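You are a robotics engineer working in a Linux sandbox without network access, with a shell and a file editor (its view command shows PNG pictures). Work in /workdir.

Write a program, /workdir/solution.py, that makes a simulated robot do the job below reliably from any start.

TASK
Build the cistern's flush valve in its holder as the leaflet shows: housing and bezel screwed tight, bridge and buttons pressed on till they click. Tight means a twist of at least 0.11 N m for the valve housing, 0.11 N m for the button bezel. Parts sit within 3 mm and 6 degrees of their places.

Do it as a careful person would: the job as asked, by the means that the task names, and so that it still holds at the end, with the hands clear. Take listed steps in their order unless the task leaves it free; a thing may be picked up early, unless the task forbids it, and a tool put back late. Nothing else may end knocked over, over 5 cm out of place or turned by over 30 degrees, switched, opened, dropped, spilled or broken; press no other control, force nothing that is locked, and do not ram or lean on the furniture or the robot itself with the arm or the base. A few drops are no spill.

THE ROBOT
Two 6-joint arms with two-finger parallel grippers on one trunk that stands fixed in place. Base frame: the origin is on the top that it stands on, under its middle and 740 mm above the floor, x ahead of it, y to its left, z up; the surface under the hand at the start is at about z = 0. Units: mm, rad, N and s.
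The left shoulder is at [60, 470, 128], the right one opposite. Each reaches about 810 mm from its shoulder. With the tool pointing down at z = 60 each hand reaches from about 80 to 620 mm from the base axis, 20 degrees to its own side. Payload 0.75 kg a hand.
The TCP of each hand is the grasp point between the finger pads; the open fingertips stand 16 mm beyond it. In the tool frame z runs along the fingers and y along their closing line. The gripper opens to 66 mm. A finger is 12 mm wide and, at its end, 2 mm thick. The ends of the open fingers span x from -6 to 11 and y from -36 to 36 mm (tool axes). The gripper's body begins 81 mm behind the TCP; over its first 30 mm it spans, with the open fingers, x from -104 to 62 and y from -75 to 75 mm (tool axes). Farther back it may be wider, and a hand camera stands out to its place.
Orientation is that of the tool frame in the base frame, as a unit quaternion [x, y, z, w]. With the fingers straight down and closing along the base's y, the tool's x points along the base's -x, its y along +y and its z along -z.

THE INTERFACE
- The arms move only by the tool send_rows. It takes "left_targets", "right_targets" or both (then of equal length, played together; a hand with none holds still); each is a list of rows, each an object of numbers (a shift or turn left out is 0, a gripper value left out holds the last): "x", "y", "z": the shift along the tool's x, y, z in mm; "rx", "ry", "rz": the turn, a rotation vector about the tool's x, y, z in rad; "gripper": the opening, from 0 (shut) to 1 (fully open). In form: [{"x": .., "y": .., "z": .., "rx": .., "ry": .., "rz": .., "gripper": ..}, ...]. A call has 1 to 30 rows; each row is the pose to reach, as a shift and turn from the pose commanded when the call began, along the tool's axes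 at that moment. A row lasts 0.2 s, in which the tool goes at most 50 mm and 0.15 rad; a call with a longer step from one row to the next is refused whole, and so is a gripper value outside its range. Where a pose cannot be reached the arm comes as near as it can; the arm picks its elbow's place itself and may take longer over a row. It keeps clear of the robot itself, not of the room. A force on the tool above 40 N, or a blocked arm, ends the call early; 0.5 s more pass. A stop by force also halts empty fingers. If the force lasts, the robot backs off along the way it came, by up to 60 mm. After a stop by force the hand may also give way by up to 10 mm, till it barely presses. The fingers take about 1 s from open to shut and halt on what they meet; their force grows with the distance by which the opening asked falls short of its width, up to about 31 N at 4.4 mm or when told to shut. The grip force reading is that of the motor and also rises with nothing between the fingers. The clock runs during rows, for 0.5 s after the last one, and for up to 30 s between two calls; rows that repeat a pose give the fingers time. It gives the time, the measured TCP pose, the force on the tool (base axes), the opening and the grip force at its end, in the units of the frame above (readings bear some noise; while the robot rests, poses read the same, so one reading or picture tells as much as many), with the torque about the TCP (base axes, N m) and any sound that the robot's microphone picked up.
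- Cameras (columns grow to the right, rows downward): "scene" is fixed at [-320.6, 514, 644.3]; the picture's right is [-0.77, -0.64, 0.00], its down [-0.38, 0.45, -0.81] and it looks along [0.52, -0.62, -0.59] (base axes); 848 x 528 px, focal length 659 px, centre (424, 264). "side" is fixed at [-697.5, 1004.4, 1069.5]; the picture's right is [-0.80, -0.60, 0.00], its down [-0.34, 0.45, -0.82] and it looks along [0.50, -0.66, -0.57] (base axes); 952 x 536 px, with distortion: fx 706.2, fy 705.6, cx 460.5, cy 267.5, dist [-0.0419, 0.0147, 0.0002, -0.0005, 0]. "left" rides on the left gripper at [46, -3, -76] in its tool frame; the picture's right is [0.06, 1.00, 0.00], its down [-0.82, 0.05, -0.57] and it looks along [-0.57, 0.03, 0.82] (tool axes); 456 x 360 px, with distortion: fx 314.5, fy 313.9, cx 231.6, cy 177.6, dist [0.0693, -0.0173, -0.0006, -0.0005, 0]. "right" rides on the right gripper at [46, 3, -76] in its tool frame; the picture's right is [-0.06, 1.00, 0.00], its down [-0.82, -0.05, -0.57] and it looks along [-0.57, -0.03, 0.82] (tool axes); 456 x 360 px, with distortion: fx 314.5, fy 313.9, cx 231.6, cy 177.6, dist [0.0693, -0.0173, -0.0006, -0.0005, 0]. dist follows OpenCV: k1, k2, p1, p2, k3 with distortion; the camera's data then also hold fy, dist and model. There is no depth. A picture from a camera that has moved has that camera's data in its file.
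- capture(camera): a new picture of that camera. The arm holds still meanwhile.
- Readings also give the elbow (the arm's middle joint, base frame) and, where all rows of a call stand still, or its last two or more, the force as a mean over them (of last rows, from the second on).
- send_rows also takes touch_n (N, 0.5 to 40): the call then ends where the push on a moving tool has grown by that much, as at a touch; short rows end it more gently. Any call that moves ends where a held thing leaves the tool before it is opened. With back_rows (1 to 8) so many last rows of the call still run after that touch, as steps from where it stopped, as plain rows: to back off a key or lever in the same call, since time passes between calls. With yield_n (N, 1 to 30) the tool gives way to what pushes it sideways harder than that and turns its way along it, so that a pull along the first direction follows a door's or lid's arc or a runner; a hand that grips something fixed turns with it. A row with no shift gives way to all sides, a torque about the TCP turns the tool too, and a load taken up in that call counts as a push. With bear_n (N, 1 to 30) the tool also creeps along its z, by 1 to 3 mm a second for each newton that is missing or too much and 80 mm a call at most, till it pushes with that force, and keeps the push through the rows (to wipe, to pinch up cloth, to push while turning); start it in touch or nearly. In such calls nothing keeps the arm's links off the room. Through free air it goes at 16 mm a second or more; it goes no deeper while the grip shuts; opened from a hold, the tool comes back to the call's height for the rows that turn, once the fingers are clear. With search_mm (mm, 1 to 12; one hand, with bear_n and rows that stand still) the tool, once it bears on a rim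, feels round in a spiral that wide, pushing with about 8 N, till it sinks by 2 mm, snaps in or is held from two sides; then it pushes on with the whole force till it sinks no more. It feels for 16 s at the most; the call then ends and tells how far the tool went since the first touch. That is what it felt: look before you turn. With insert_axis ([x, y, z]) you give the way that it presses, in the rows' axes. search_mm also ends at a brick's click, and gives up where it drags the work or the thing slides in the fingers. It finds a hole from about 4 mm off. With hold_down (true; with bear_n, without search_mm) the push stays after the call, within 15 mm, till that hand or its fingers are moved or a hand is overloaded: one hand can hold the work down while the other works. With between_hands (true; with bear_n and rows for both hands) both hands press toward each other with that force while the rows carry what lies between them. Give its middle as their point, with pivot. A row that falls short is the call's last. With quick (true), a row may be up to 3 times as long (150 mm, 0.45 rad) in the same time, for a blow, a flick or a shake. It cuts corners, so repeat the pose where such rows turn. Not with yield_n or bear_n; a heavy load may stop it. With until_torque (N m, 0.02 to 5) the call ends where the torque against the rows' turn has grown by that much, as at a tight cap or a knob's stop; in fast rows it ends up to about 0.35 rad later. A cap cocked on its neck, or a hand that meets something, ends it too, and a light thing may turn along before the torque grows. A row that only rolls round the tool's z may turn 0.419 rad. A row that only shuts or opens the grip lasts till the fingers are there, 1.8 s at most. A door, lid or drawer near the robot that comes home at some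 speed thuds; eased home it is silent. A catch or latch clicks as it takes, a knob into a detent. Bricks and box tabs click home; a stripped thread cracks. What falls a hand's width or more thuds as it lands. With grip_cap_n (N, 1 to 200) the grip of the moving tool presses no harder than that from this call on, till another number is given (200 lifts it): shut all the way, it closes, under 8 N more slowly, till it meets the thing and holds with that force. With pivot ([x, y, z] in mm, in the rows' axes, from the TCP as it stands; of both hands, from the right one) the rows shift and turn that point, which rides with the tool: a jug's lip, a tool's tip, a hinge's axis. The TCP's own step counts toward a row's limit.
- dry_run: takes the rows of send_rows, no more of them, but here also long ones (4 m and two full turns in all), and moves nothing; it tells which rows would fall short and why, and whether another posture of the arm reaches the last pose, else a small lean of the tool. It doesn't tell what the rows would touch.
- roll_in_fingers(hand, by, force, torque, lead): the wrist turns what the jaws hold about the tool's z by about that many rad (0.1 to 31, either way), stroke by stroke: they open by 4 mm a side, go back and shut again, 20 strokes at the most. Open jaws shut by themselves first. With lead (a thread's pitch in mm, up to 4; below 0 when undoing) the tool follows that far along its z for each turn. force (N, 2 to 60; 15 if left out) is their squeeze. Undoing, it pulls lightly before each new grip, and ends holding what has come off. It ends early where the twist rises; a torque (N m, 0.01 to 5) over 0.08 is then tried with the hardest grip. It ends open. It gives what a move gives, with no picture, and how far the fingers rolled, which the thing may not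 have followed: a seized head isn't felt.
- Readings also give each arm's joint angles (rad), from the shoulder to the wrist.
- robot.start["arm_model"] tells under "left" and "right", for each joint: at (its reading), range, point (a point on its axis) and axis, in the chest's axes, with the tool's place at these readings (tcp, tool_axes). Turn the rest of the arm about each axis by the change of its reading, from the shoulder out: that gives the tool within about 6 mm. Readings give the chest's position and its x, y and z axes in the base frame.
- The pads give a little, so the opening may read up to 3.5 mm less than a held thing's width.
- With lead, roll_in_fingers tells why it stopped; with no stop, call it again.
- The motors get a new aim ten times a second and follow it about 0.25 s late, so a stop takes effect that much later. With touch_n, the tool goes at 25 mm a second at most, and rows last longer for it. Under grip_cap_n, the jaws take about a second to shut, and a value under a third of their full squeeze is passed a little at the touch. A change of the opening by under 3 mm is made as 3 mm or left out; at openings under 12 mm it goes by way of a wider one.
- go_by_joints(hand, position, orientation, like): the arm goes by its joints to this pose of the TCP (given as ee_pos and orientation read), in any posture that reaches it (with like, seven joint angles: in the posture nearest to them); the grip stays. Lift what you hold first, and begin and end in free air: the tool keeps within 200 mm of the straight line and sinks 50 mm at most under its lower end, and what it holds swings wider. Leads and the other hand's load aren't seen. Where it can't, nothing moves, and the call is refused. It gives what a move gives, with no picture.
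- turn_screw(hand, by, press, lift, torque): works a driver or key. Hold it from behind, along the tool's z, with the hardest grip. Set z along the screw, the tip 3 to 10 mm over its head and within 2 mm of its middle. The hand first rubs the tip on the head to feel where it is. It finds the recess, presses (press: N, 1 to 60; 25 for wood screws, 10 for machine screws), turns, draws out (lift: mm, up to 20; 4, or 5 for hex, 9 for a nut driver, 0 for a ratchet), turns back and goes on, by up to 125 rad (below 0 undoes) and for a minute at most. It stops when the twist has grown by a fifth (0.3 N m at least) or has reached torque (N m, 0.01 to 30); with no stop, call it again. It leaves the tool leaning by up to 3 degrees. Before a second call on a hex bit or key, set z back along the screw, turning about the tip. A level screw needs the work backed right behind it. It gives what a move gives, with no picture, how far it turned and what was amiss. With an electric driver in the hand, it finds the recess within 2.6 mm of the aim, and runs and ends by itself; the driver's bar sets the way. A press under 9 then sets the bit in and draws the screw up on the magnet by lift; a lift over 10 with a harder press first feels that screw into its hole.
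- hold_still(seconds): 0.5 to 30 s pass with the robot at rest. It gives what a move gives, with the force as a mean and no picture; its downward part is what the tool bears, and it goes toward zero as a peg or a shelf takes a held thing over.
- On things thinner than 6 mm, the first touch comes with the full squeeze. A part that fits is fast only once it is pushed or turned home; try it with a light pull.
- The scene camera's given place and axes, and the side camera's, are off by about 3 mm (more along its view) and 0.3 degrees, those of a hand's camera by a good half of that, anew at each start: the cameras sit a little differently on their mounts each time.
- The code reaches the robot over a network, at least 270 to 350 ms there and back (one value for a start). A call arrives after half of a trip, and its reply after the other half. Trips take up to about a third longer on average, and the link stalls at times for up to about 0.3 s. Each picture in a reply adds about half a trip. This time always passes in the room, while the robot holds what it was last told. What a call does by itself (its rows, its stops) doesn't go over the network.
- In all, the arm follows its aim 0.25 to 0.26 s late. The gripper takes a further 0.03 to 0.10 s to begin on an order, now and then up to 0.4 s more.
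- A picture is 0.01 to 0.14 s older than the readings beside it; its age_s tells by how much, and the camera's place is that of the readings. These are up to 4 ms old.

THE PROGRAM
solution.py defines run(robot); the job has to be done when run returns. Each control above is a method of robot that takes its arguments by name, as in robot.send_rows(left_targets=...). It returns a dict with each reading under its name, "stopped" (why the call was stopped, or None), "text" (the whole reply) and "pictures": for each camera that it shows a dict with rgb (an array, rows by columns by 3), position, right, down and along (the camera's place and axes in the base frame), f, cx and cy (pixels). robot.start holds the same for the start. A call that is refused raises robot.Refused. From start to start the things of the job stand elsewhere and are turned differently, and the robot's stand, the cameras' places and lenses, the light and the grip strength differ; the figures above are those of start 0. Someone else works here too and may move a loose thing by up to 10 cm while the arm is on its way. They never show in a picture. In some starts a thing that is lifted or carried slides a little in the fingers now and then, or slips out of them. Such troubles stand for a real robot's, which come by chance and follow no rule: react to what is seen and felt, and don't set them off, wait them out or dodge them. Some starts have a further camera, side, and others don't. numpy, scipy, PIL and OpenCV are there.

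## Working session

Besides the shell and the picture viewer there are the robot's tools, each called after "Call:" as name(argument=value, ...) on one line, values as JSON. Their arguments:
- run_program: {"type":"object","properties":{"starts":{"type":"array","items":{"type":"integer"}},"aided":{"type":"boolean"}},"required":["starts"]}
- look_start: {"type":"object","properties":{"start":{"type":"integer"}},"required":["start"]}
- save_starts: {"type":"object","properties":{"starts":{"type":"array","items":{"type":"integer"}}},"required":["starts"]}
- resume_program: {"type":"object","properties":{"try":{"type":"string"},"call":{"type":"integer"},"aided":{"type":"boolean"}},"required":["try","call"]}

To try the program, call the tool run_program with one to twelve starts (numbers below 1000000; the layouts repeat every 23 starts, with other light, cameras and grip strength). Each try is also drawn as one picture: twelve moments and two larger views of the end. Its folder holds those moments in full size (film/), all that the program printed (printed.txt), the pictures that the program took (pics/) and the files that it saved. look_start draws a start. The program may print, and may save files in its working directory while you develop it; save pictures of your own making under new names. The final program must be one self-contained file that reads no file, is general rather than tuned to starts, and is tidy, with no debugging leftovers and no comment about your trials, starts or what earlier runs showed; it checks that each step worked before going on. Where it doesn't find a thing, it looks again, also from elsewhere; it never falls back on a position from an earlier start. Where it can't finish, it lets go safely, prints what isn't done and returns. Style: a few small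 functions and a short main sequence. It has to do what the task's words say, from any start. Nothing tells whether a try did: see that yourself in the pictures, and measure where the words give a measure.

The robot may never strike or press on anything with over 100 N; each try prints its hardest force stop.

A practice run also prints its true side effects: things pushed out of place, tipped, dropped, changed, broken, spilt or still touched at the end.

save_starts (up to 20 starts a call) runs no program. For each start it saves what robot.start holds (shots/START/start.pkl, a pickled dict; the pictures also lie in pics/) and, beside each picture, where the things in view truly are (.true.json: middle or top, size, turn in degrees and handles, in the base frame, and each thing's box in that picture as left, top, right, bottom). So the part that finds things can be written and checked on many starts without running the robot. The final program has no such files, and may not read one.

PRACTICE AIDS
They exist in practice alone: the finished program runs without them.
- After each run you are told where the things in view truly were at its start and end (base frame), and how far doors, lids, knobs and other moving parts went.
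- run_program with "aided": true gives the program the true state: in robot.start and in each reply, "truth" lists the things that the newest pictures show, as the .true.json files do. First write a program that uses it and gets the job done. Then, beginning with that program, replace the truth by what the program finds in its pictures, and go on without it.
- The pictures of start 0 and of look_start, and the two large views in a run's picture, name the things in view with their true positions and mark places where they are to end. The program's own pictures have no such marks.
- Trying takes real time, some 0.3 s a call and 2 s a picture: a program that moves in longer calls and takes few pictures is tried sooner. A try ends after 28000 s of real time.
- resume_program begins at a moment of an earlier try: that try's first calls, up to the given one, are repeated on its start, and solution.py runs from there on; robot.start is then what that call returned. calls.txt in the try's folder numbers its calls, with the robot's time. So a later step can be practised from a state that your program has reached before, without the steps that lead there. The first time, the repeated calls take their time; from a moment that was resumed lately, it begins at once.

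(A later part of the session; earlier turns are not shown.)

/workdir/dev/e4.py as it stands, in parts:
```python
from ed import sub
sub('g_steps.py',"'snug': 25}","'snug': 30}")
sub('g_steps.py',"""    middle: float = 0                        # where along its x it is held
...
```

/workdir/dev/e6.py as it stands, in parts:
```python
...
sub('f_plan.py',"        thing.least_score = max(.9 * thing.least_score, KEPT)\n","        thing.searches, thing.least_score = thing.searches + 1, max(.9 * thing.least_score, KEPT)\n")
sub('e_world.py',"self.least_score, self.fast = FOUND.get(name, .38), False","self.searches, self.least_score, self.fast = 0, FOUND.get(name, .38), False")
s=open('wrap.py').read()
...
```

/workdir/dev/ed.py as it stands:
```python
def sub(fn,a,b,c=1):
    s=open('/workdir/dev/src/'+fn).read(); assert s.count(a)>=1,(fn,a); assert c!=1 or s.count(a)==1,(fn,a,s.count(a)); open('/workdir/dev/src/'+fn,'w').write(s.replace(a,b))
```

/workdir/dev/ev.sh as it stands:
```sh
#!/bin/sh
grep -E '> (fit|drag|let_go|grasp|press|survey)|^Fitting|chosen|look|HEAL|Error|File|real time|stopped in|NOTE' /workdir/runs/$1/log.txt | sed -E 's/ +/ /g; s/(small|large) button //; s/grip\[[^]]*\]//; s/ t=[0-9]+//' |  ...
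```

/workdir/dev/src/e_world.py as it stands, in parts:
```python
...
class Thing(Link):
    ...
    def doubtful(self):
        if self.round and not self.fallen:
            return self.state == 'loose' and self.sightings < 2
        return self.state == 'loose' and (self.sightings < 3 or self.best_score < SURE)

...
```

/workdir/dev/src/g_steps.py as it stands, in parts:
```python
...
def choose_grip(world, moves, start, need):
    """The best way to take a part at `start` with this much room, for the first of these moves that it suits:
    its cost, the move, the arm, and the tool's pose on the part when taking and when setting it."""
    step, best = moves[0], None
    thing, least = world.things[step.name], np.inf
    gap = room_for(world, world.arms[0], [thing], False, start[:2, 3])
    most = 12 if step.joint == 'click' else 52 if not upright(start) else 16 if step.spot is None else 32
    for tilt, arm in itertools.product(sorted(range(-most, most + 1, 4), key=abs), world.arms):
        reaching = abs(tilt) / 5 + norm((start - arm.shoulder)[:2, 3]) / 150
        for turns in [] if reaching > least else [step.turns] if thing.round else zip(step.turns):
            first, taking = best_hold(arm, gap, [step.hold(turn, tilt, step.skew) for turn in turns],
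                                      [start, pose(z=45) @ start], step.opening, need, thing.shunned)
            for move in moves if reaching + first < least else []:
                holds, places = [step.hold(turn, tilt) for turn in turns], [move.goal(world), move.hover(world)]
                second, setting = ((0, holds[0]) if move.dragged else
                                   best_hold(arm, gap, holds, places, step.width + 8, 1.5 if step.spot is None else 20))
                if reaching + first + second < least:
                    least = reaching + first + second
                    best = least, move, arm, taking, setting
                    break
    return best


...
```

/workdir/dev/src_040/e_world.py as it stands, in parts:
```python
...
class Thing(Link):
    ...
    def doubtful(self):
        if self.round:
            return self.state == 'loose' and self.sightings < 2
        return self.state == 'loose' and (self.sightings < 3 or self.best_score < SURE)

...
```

Call:
run_program(starts=[214,215,216,217,218,219], aided=true)

```text
start 214: the program ran to its end; ended at 766 s after 461 calls; force stops 0; side effects: none; picture: runs/045_start214/film.png
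truly, at the start (base frame, mm): rubber seal middle [61.0, 111.0, 9.0], turned -87.0 degrees; valve piston middle [26.0, 204.0, 44.0], turned -63.0 degrees; overflow tube middle [170.0, -242.0, 63.0], turned -90.0 degrees; float middle [165.0, 188.0, 18.0], turned -124.0 degrees; stop collar middle [239.0, 278.0, 7.0], turned -109.0 degrees; push rod middle [170.0, -152.0, 30.0], turned -90.0 degrees; push rod middle [170.0, -192.0, 30.0], turned -90.0 degrees; valve housing middle [29.0, 318.0, 55.0], turned -60.0 degrees; valve bridge middle [-17.0, -131.0, 17.0], turned -84.0 degrees; button bezel middle [282.0, -285.0, 22.0], turned -98.0 degrees; large flush button middle [71.0, -307.0, 11.0], turned -49.0 degrees; small flush button middle [180.0, -378.0, 11.0], turned -87.0 degrees; leaflet middle [380.0, 4.0, 133.0], turned -102.0 degrees; valve outlet middle [130.0, -6.0, 81.0], turned -90.0 degrees
truly, at the end (base frame, mm): rubber seal middle [131.0, 2.0, 47.0], turned -85.0 degrees; valve piston middle [131.0, 1.0, 100.0], turned 19.0 degrees; overflow tube middle [33.0, -210.0, 13.0], turned 12.0 degrees; float middle [165.0, 188.0, 18.0], turned -124.0 degrees; stop collar middle [239.0, 278.0, 7.0], turned -109.0 degrees; push rod middle [170.0, -152.0, 30.0], turned -90.0 degrees; push rod middle [170.0, -192.0, 30.0], turned -90.0 degrees; valve housing middle [131.0, 1.0, 93.0], turned -30.0 degrees; valve bridge middle [-17.0, -131.0, 17.0], turned -85.0 degrees; button bezel middle [282.0, -285.0, 22.0], turned -98.0 degrees; large flush button middle [71.0, -307.0, 11.0], turned -49.0 degrees; small flush button middle [180.0, -378.0, 11.0], turned -87.0 degrees

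start 215: the program ran to its end; ended at 1038 s after 673 calls; force stops 2, the hardest at 51 N; side effects: ut flush tube on the floor; picture: runs/045_start215/film.png
truly, at the start (base frame, mm): rubber seal middle [119.0, 197.0, 9.0], turned -62.0 degrees; valve piston middle [44.0, 104.0, 44.0], turned -86.0 degrees; overflow tube middle [170.0, -192.0, 63.0], turned -90.0 degrees; float middle [103.0, 275.0, 18.0], turned -112.0 degrees; stop collar middle [277.0, 394.0, 7.0], turned -93.0 degrees; push rod middle [170.0, -102.0, 30.0], turned -90.0 degrees; push rod middle [170.0, -142.0, 30.0], turned -90.0 degrees; valve housing middle [-20.0, 196.0, 55.0], turned -126.0 degrees; valve bridge middle [64.0, -149.0, 17.0], turned -85.0 degrees; button bezel middle [199.0, -266.0, 22.0], turned -83.0 degrees; large flush button middle [-39.0, -164.0, 11.0], turned -77.0 degrees; small flush button middle [26.0, -272.0, 11.0], turned -88.0 degrees; leaflet middle [383.0, -74.0, 133.0], turned -80.0 degrees; valve outlet middle [130.0, 44.0, 81.0], turned -90.0 degrees
truly, at the end (base frame, mm): rubber seal middle [131.0, 51.0, 47.0], turned -84.0 degrees; valve piston middle [131.0, 51.0, 100.0], turned 144.0 degrees; overflow tube middle [181.0, 345.0, -727.0], turned 102.0 degrees; float middle [103.0, 275.0, 18.0], turned -112.0 degrees; stop collar middle [277.0, 394.0, 7.0], turned -93.0 degrees; push rod middle [170.0, -102.0, 30.0], turned -90.0 degrees; push rod middle [170.0, -142.0, 30.0], turned -90.0 degrees; valve housing middle [131.0, 50.0, 93.0], turned -107.0 degrees; valve bridge middle [64.0, -149.0, 17.0], turned -85.0 degrees; button bezel middle [199.0, -266.0, 22.0], turned -83.0 degrees; large flush button middle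 [-39.0, -164.0, 11.0], turned -77.0 degrees; small flush button middle [26.0, -272.0, 11.0], turned -88.0 degrees; valve outlet middle [131.0, 45.0, 81.0], turned -94.0 degrees; leaflet middle [392.0, -138.0, 133.0], turned -82.0 degrees

start 216: the program ran to its end; ended at 1965 s after 1096 calls; force stops 0; side effects: none; picture: runs/045_start216/film.png
truly, at the start (base frame, mm): rubber seal middle [209.0, 119.0, 9.0], turned -118.0 degrees; valve piston middle [-28.0, 95.0, 44.0], turned -115.0 degrees; overflow tube middle [170.0, -242.0, 63.0], turned -90.0 degrees; float middle [221.0, 240.0, 18.0], turned -122.0 degrees; stop collar middle [233.0, 363.0, 7.0], turned -53.0 degrees; push rod middle [170.0, -152.0, 30.0], turned -90.0 degrees; push rod middle [170.0, -192.0, 30.0], turned -90.0 degrees; valve housing middle [14.0, 264.0, 55.0], turned -87.0 degrees; valve bridge middle [24.0, -170.0, 17.0], turned -59.0 degrees; button bezel middle [190.0, -349.0, 22.0], turned -79.0 degrees; large flush button middle [-10.0, -285.0, 11.0], turned -110.0 degrees; small flush button middle [81.0, -329.0, 11.0], turned -105.0 degrees; leaflet middle [395.0, -58.0, 133.0], turned -101.0 degrees; valve outlet middle [130.0, -6.0, 81.0], turned -90.0 degrees
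truly, at the end (base frame, mm): rubber seal middle [130.0, 1.0, 47.0], turned -100.0 degrees; valve piston middle [129.0, 1.0, 100.0], turned 34.0 degrees; overflow tube middle [129.0, -53.0, 93.0], turned -61.0 degrees; float middle [130.0, 52.0, 96.0], turned 8.0 degrees; stop collar middle [130.0, 52.0, 121.0], turned 171.0 degrees; push rod middle [129.0, -9.0, 174.0], turned 80.0 degrees; push rod middle [129.0, 11.0, 174.0], turned -80.0 degrees; valve housing middle [129.0, 1.0, 93.0], turned -77.0 degrees; valve bridge middle [129.0, -4.0, 157.0], turned -91.0 degrees; button bezel middle [129.0, 1.0, 184.0], turned -42.0 degrees; large flush button middle [129.0, -8.0, 207.0], turned -90.0 degrees; small flush button middle [130.0, 13.0, 207.0], turned -91.0 degrees; valve outlet middle [129.0, -5.0, 81.0], turned -90.0 degrees; leaflet middle [395.0, -58.0, 133.0], turned -101.0 degrees

start 217: the program ran to its end; ended at 1069 s after 850 calls; force stops 0; side effects: none; picture: runs/045_start217/film.png
truly, at the start (base frame, mm): rubber seal middle [217.0, -239.0, 9.0], turned 96.0 degrees; valve piston middle [297.0, -185.0, 44.0], turned 88.0 degrees; overflow tube middle [130.0, 142.0, 63.0], turned 90.0 degrees; float middle [132.0, -270.0, 18.0], turned 120.0 degrees; stop collar middle [192.0, -372.0, 7.0], turned 67.0 degrees; push rod middle [130.0, 52.0, 30.0], turned 90.0 degrees; push rod middle [130.0, 92.0, 30.0], turned 90.0 degrees; valve housing middle [267.0, -392.0, 55.0], turned 112.0 degrees; valve bridge middle [302.0, 100.0, 17.0], turned 89.0 degrees; button bezel middle [35.0, 259.0, 22.0], turned 72.0 degrees; large flush button middle [177.0, 228.0, 11.0], turned 92.0 degrees; small flush button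 middle [252.0, 193.0, 11.0], turned 100.0 degrees; valve outlet middle [170.0, -95.0, 81.0], turned 90.0 degrees
truly, at the end (base frame, mm): rubber seal middle [169.0, -101.0, 47.0], turned 90.0 degrees; valve piston middle [169.0, -100.0, 100.0], turned 37.0 degrees; overflow tube middle [312.0, 297.0, 12.0], turned -107.0 degrees; float middle [132.0, -270.0, 18.0], turned 120.0 degrees; stop collar middle [192.0, -372.0, 7.0], turned 67.0 degrees; push rod middle [130.0, 52.0, 30.0], turned 90.0 degrees; push rod middle [130.0, 92.0, 30.0], turned 90.0 degrees; valve housing middle [169.0, -101.0, 93.0], turned 173.0 degrees; valve bridge middle [302.0, 100.0, 17.0], turned 89.0 degrees; button bezel middle [35.0, 259.0, 22.0], turned 72.0 degrees; large flush button middle [177.0, 228.0, 11.0], turned 92.0 degrees; small flush button middle [252.0, 193.0, 11.0], turned 100.0 degrees; valve outlet middle [169.0, -95.0, 81.0], turned 87.0 degrees; leaflet middle [-188.0, -39.0, 133.0], turned 83.0 degrees

start 218: the program ran to its end; ended at 869 s after 687 calls; force stops 0; side effects: none; picture: runs/045_start218/film.png
truly, at the start (base frame, mm): rubber seal middle [157.0, 136.0, 9.0], turned -61.0 degrees; valve piston middle [-26.0, 127.0, 44.0], turned -90.0 degrees; overflow tube middle [170.0, -242.0, 63.0], turned -90.0 degrees; float middle [262.0, 220.0, 18.0], turned -65.0 degrees; stop collar middle [185.0, 223.0, 7.0], turned -129.0 degrees; push rod middle [170.0, -152.0, 30.0], turned -90.0 degrees; push rod middle [170.0, -192.0, 30.0], turned -90.0 degrees; valve housing middle [31.0, 264.0, 55.0], turned -101.0 degrees; valve bridge middle [34.0, -163.0, 17.0], turned -65.0 degrees; button bezel middle [278.0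, -307.0, 22.0], turned -125.0 degrees; large flush button middle [20.0, -297.0, 11.0], turned -61.0 degrees; small flush button middle [91.0, -326.0, 11.0], turned -92.0 degrees; leaflet middle [473.0, 112.0, 133.0], turned -93.0 degrees; valve outlet middle [130.0, -5.0, 81.0], turned -90.0 degrees
truly, at the end (base frame, mm): rubber seal middle [129.0, 0.0, 47.0], turned -40.0 degrees; valve piston middle [209.0, 253.0, 22.0], turned -176.0 degrees; overflow tube middle [170.0, -242.0, 63.0], turned -90.0 degrees; float middle [262.0, 220.0, 18.0], turned -65.0 degrees; stop collar middle [183.0, 219.0, 7.0], turned -133.0 degrees; push rod middle [170.0, -152.0, 30.0], turned -90.0 degrees; push rod middle [170.0, -192.0, 30.0], turned -90.0 degrees; valve housing middle [31.0, 264.0, 55.0], turned -101.0 degrees; valve bridge middle [34.0, -163.0, 17.0], turned -65.0 degrees; button bezel middle [278.0, -307.0, 22.0], turned -125.0 degrees; large flush button middle [20.0, -297.0, 11.0], turned -61.0 degrees; small flush button middle [91.0, -326.0, 11.0], turned -92.0 degrees; valve outlet middle [129.0, -6.0, 81.0], turned -90.0 degrees; leaflet middle [473.0, 112.0, 133.0], turned -93.0 degrees

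start 219: the program ran to its end; ended at 416 s after 265 calls; force stops 0; side effects: none; picture: runs/045_start219/film.png
truly, at the start (base frame, mm): rubber seal middle [40.0, 101.0, 9.0], turned -68.0 degrees; valve piston middle [68.0, 187.0, 44.0], turned -112.0 degrees; overflow tube middle [170.0, -192.0, 63.0], turned -90.0 degrees; float middle [158.0, 291.0, 18.0], turned -56.0 degrees; stop collar middle [259.0, 321.0, 7.0], turned -96.0 degrees; push rod middle [170.0, -102.0, 30.0], turned -90.0 degrees; push rod middle [170.0, -142.0, 30.0], turned -90.0 degrees; valve housing middle [-16.0, 307.0, 55.0], turned -83.0 degrees; valve bridge middle [-5.0, -137.0, 17.0], turned -72.0 degrees; button bezel middle [139.0, -301.0, 22.0], turned -57.0 degrees; large flush button middle [33.0, -265.0, 11.0], turned -90.0 degrees; small flush button middle [61.0, -325.0, 11.0], turned -83.0 degrees; leaflet middle [362.0, 42.0, 133.0], turned -83.0 degrees; valve outlet middle [130.0, 45.0, 81.0], turned -90.0 degrees
truly, at the end (base frame, mm): rubber seal middle [129.0, 49.0, 47.0], turned -56.0 degrees; valve piston middle [130.0, 49.0, 100.0], turned -97.0 degrees; overflow tube middle [170.0, -192.0, 63.0], turned -90.0 degrees; float middle [162.0, 293.0, 18.0], turned -54.0 degrees; stop collar middle [259.0, 321.0, 7.0], turned -96.0 degrees; push rod middle [170.0, -102.0, 30.0], turned -90.0 degrees; push rod middle [170.0, -142.0, 30.0], turned -90.0 degrees; valve housing middle [93.0, 248.0, 29.0], turned -67.0 degrees; valve bridge middle [-5.0, -137.0, 17.0], turned -72.0 degrees; button bezel middle [139.0, -301.0, 22.0], turned -57.0 degrees; large flush button middle [33.0, -265.0, 11.0], turned -90.0 degrees; small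 flush button middle [61.0, -325.0, 11.0], turned -83.0 degrees; valve outlet middle [130.0, 44.0, 81.0], turned -90.0 degrees; leaflet middle [362.0, 42.0, 133.0], turned -83.0 degrees
```

```bash
cd /workdir/dev; for d in ../runs/045_*; do echo == $d; grep -E 'NOTE|^Fitting|Error|File|real time|^ *!.*stopped in|thud' $d/log.txt | grep -v torque | sed -E 's/ +/ /g' | cut -c1-130 | uniq -c | sed -E 's/ +/ /g'; done
```

```text
== ../runs/045_start214
 1 NOTE toppled piston 97
 1 NOTE toppled tube 291
 6 Fitting the tube: no hand can get at the tube.
 1 NOTE failed tube
 1 real time 1081 cpu 172
== ../runs/045_start215
 1 ! 65 send_rows {} stopped in row 3 (left hand): the force on the tool passed its limit at 40 N (the readings are from after the s
 1 NOTE toppled piston 105
 1 Fitting the piston: no free way for the left hand.
 1 NOTE toppled tube 340
 2 Fitting the tube: no free way for the left hand.
 1 ! 483 send_rows {'heard': 'thud, thud'} None
 1 Fitting the tube: the tube is not where it was.
 1 Fitting the tube: the tube is not to be seen.
 1 ! 656 send_rows {} stopped in row 28 (left hand): the force on the tool passed its limit at 51 N (the readings are from after the
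 1 Fitting the tube: the left arm was stopped: stopped in row 28 (left hand): the force on the tool passed its limit at 51 N (the rea
 1 Fitting the tube: no free way for the left hand.
 1 NOTE failed tube
 1 real time 1265 cpu 111
== ../runs/045_start216
 1 NOTE toppled housing 130
 1 NOTE toppled float 325
 1 NOTE gave up the collar is not where it was
 1 NOTE toppled second rod 578
 1 Fitting the second rod: the second rod does not sit in its place.
 1 NOTE toppled small button 815
 1 ! 865 send_rows {} stopped in row 1 (right hand): the held thing left the tool; the commanded pose is now the measured one
 1 Fitting the small button: the fingers have missed the small button.
 1 Fitting the small button: the small button is not where it was.
 1 ! 899 send_rows {} stopped in row 3 (right hand): the held thing left the tool; the commanded pose is now the measured one
 1 Fitting the small button: the small button has slipped out of the fingers.
 1 Fitting the small button: the fingers have missed the small button.
 1 Fitting the small button: the small button is not where it was.
 1 real time 2942 cpu 230
== ../runs/045_start217
 1 NOTE toppled piston 100
 1 Fitting the piston: no free way for the right hand.
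 1 NOTE toppled tube 334
 3 Fitting the tube: the tube is not where it was.
 1 Fitting the tube: the tube has slipped out of the fingers.
 2 Fitting the tube: the fingers have missed the tube.
 1 NOTE failed tube
 1 real time 1233 cpu 102
== ../runs/045_start218
 1 NOTE toppled piston 97
 6 Fitting the piston: the piston is not where it was.
 1 NOTE failed piston
 1 real time 920 cpu 83
== ../runs/045_start219
 1 NOTE toppled housing 135
 6 Fitting the housing: no hand can get at the housing.
 1 NOTE failed housing
 1 real time 540 cpu 121
```

```bash
cd /workdir/dev; e() { sh ev.sh $1 150 | awk -v a="$2" '$0~a{p=1} p' | grep -v -E 'loose - |held - |survey|> fit' | sed -E 's/ (tube|piston) / /' | head -$3; }; e 045_start218 'toppled piston' 14; e 045_start217 'toppled tube' 36; e 045_start216 'toppled 815' 22
```

```text
NOTE toppled 97
 look 100 l loose 0.50 [-61.0 77.6 20.9 -41.2 39.8 158.4] true[-93 108] z[-9 53] tilt 90 yaw -134 piston->loose
 look 106 l loose 0.45 [-61.4 77.8 20.6 -41.3 39.7 146.3] true[-93 108] z[-9 53] tilt 90 yaw -134 
 chosen [187.9 359.3 20.7 3.1 -57.2 -82.8] ['left', (94, 180), (86, 0)] 15 0 0 0
 look 148 l loose 0.52 [-61.9 77.5 21.2 -40.8 40.2 150.5] true[-93 108] z[-9 53] tilt 90 yaw -134 
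 look 153 l loose 0.48 [-61.9 77.5 21.3 -40.9 40.2 143.0] true[-93 108] z[-9 53] tilt 90 yaw -134 
 look 159 l loose 0.57 [-61.9 77.5 21.3 -40.8 40.2 143.5] true[-93 108] z[-9 52] tilt 90 yaw -134 
 > grasp #159
 > let_go #172
 chosen None ['left', (52, 0), (52, -90)]
 look 183 l loose 0.48 [-206.9 81.7 19.9 -57.2 -1.3 -170.1] true[-251 79] z[-9 52] tilt 90 yaw -88 
Fitting the piston: the is not where it was.
 chosen [187.7 359.3 19.8 3.3 -57.1 -81.9] ['left', (94, 180), (86, 0)] 15 0 0 0
 look 226 l loose 0.51 [-207.2 81.5 20.5 -57.3 -1.2 -166.6] true[-251 79] z[-9 52] tilt 90 yaw -88 
NOTE toppled 334
 look 337 l loose 0.54 [419.4 77.7 10.2 -56.2 11.1 170.9] true[360 78] z[-3 28] tilt 90 yaw 79 tube->loose
 look 339 l loose 0.67 [306.4 89.5 11.5 56.4 -10.2 -20.3] true[360 78] z[-3 28] tilt 90 yaw 79 
 look 341 l loose 0.63 [306.3 89.4 11.1 56.4 -10.2 -16.5] true[360 78] z[-3 28] tilt 90 yaw 79 
 chosen [177.6 335.9 11. 54.8 -16.6 -18.4] ['left', (94, 180), (86, 0)] 24.5 0 0 0
 look 453 l loose 0.61 [306.3 89.6 12.3 56.3 -10.5 -178.1] true[360 78] z[-3 28] tilt 90 yaw 79 
 look 458 l loose 0.57 [306.3 89.6 12.3 56.3 -10.5 177.2] true[360 78] z[-3 28] tilt 90 yaw 79 
 look 462 l loose 0.57 [306.3 89.6 12.2 56.3 -10.5 -168.5] true[360 78] z[-3 28] tilt 90 yaw 79 
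 > grasp #462
 look 465 l held 0.22 [493.7 55.0 56.8 -56.4 9.8 -150.8]  true[359 77] z[43 74] tilt 89 yaw 81 
 > let_go #475
 chosen None ['left', (48, 0), (48, 180)]
 look 482 l loose 0.80 [419.4 -68.4 13.2 -14.0 -55.6 44.9] true[405 -122] z[-3 27] tilt 90 yaw 166 
Fitting the tube: the is not where it was.
 chosen None ['left', (52, 0), (52, 180)]
 look 493 l loose 0.85 [347.3 -211.9 13.2 57.2 3.3 -158.0] true[405 -122] z[-3 27] tilt 90 yaw 166 
Fitting the tube: the is not where it was.
 chosen None ['left', (36, 180), (36, -15)]
 look 511 l loose 0.28 [346.9 -211.5 13.3 57.2 3.3 -159.2] true[405 -122] z[-3 27] tilt 90 yaw 166 
 look 514 l tube->lost
Fitting the tube: the is not where it was.
 look 527 l loose 0.60 [164.6 61.0 11.8 57.2 3.2 -1.7] true[405 -122] z[-3 27] tilt 90 yaw 166 tube->loose
 look 529 l loose 0.51 [164.8 60.3 11.4 57.2 3.2 0.5] true[405 -122] z[-3 27] tilt 90 yaw 166 
 chosen [193.7 361. 11. 38. -42.9 -47.6] ['left', (70, 180), (110, 0)] 24.5 0 0 0
 look 624 l loose 0.34 [164.9 60.0 11.0 57.2 3.2 -1.0] true[405 -122] z[-3 27] tilt 90 yaw 166 | low pisto:0.29 
 look 629 l loose 0.33 [164.9 59.9 10.9 57.2 3.2 0.0] true[405 -122] z[-3 27] tilt 90 yaw 166 | low pisto:0.25 
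 look 634 l loose 0.32 [165.0 59.9 11.0 57.2 3.2 0.3] true[405 -122] z[-3 27] tilt 90 yaw 166 
 > grasp #634
Fitting the tube: the has slipped out of the fingers.
 look 650 l loose 0.60 [164.9 60.4 11.8 57.2 3.6 -14.1] true[405 -122] z[-3 27] tilt 90 yaw 166 tube->loose
 look 652 l loose 0.52 [164.9 60.0 11.8 57.2 3.4 -9.7] true[405 -122] z[-3 27] tilt 90 yaw 166 
 chosen [193.5 360.8 11.5 38.2 -42.7 -48.9] ['left', (70, 180), (110, 0)] 24.5 0 0 0
 look 739 l loose 0.36 [164.8 59.8 12.0 57.2 3.2 -75.6] true[405 -122] z[-3 27] tilt 90 yaw 166 | low pisto:0.30 
 look 744 l loose 0.32 [164.8 59.7 11.9 57.2 3.2 116.4] true[405 -122] z[-3 27] tilt 90 yaw 166 | low pisto:0.27 
 look 748 l loose 0.33 [164.8 59.6 11.5 57.2 3.2 7.3] true[405 -122] z[-3 27] tilt 90 yaw 166 
 > grasp #748
NOTE toppled 815
 look 820 r loose 0.56 [135.2 -118.9 -3.8 -45.6 34.6 137.6] true[129 -114] z[0 18] tilt 90 yaw -37 small button->loose
 look 822 r loose 0.49 [135.0 -118.8 -4.0 -45.5 34.7 133.0] true[129 -114] z[0 18] tilt 90 yaw -37 
 chosen [ 1.2 -164.4 -4.1 -53. 21.6 142.8] ['right', (94, 0), (94, 0)] 40.8 -10 0 0
 look 825 r loose 0.58 [136.1 -118.6 -3.6 -46.0 34.2 121.5] true[129 -114] z[0 18] tilt 90 yaw -37 | low pisto:0.18 
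 look 829 r loose 0.60 [136.1 -118.7 -3.5 -46.1 34.0 141.1] true[129 -114] z[0 18] tilt 90 yaw -37 
 look 837 r loose 0.49 [136.1 -118.7 -3.6 -46.1 33.9 157.0] true[129 -114] z[0 18] tilt 90 yaw -37 
 > grasp #837
 look 840 r held 0.60 [133.2 -119.8 44.6 -45.8 34.3 168.7]  true[126 -115] z[49 67] tilt 90 yaw -159 | low pisto:0.29 
 look 842 r held 0.66 [173.0 -135.4 12.1 -20.9 -53.3 79.3]  true[170 -147] z[15 34] tilt 90 yaw 153 
 look 845 r held 0.59 [172.6 -137.3 5.4 -21.5 -53.1 -125.5]  true[169 -149] z[8 28] tilt 93 yaw -134 
 > let_go #848
 chosen [ -10. -160. 0. 0. 0. -30.] ['right', (36, 180), (36, 180)] 40.8 -10 0 0
 look 858 r loose 0.56 [170.1 -137.9 -3.6 -22.2 -52.8 77.5] true[167 -149] z[0 18] tilt 90 yaw 67 
 look 864 r loose 0.66 [170.3 -137.5 -3.8 -22.3 -52.8 72.5] true[167 -149] z[0 18] tilt 90 yaw 67 
 > grasp #864
 ! 865 send_rows {} stopped in row 1 (right hand): the held thing left the tool; the commanded pose is now the measured one
Fitting the small button: the fingers have missed the small button.
 chosen [ -10. -160. 0. 0. 0. -29.9] ['right', (36, 180), (36, 180)] 40.8 -10 0 0
 look 878 r loose 0.56 [196.2 -126.1 -3.8 -39.3 41.7 -163.4] true[190 -120] z[0 18] tilt 90 yaw 132 
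Fitting the small button: the is not where it was.
 chosen [ 0.5 -166.6 -3.7 -48.8 30.1 -153.7] ['right', (86, 0), (86, 0)] 40.8 -10 0 0
```

```bash
cd /workdir/dev; sh ev.sh 045_start218 150 | awk '/look 226/{p=1} p' | grep -v -E 'survey|> fit' | sed -E 's/ (tube|piston) / /' | head -12;  python - <<'E'
from ed import sub
sub('e_world.py','if self.round and not self.fallen:','if self.round:')
sub('g_steps.py','''        for turns in [] if reaching > least else [step.turns] if thing.round else zip(step.turns):''','''        for turns in alike if reaching < least else []:''')
sub('g_steps.py','''    for tilt, arm in itertools.product(sorted(range(-most''','''    alike = [step.turns] if thing.round and not step.pitch else list(zip(step.turns))
    for tilt, arm in itertools.product(sorted(range(-most''')
E
sh mk.sh; ls ../runs/045_start214/*.pkl ../runs/045_start219/*.pkl | xargs -n1 basename | tr '\n' ' '
```

```text
 look 226 l loose 0.51 [-207.2 81.5 20.5 -57.3 -1.2 -166.6] true[-251 79] z[-9 52] tilt 90 yaw -88 
 look 230 l loose 0.48 [-207.3 81.5 20.7 -57.3 -1.2 -165.0] true[-251 79] z[-9 52] tilt 90 yaw -88 
 look 235 l loose 0.49 [-207.2 81.4 20.8 -57.3 -1.3 -163.2] true[-251 78] z[-9 52] tilt 90 yaw -88 
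 > grasp #235
 look 238 l held - [-351.0 77.5 39.3 57.3 1.5 -149.2]  true[-246 78] z[8 70] tilt 91 yaw -88 
 look 240 l held - [-359.8 74.0 36.2 57.2 2.1 -3.6]  true[-255 76] z[8 74] tilt 93 yaw -86 
 look 241 r held - [-359.8 74.0 36.2 57.2 2.1 -3.6]  true[-255 76] z[8 74] tilt 93 yaw -86 
 look 243 l held - [-357.9 74.8 30.7 57.2 2.7 12.5]  true[-253 78] z[2 68] tilt 93 yaw -85 
 look 244 r held - [-357.9 74.8 30.7 57.2 2.7 12.5]  true[-253 78] z[2 68] tilt 93 yaw -85 
 > let_go #249
 chosen None ['left', (48, 0), (48, -105)]
 HEAL 260 l collar 0.12 0.5 [-1.1 -2.7 0.2 -0.2 0.0 0.0]
moves.pkl start.pkl state_141.pkl state_191.pkl state_291.pkl state_36.pkl state_431.pkl state_437.pkl state_443.pkl state_449.pkl state_455.pkl state_97.pkl moves.pkl start.pkl state_135.pkl state_235.pkl state_241.pkl state_247.pkl state_253.pkl state_259.pkl state_36.pkl state_81.pkl 
```

```bash
cd /workdir; ls; ls dev; wc -l dev/src/*.py dev/sol.py; cat solution.py | head -30; ls runs | tail -20
```

```text
dev
pics
runs
shots
solution.py
start0
__pycache__
an1.py
an2.py
an3.py
an4.py
ba.py
col.pkl
col.py
common.py
dbg.py
e1.py
e2.py
e3.py
e4.py
e5.py
e6.py
ed.py
ev.sh
f1.py
f1.txt
f2.txt
f3.py
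fe.sh
feas.py
final_036.py
fing.py
full.sh
guard.pkl
guard.py
guard2.py
guard3.py
guard4.py
keep.py
kin.py
kp
lg.sh
m.png
m2.png
masks.pkl
mk.sh
models.py
o1.pkl
o1.txt
o2.pkl
o2.txt
off1.py
off2.py
ov.py
p.out
par.json
part.sh
pick.py
res.sh
sc.sh
sc.txt
seg.sh
sm.sh
sol.py
src
src_027
src_029
src_033
src_034pre
src_035
src_039
src_040
src_old
sv
t1.py
t10.py
t11.py
t12.py
t13.py
t14.py
t15.py
t16.py
t17.py
t18.py
t19.py
t2.py
t20.py
t21.py
t22.py
t23.py
t3.py
t4.py
t5.py
t6.py
t7.py
t8.py
t9.py
vis.py
wrap.py
x1.sh
xlib.py
xtop.py
   189 dev/src/a_geo.py
   129 dev/src/b_view.py
    99 dev/src/c_filter.py
   155 dev/src/d_arm.py
   251 dev/src/e_world.py
    97 dev/src/f_plan.py
   523 dev/src/g_steps.py
  1443 dev/sol.py
  2886 total
import sys; sys.path.insert(0,'/workdir/dev')
import wrap, xtop
def run(robot):
    k=int(abs(robot.start['left_ee_pos'][1]*10))%2
    wrap.main(robot, lambda r: xtop.whole(r,[[1,3,7,9,11],[2,4,5,8,10]][k]))
039_start86
040_start122
040_start207
040_start208
040_start209
040_start210
040_start211
040_start212
040_start213
041_start209
042_start209
043_start209
044_start212
044_start213
045_start214
045_start215
045_start216
045_start217
045_start218
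045_start219
```

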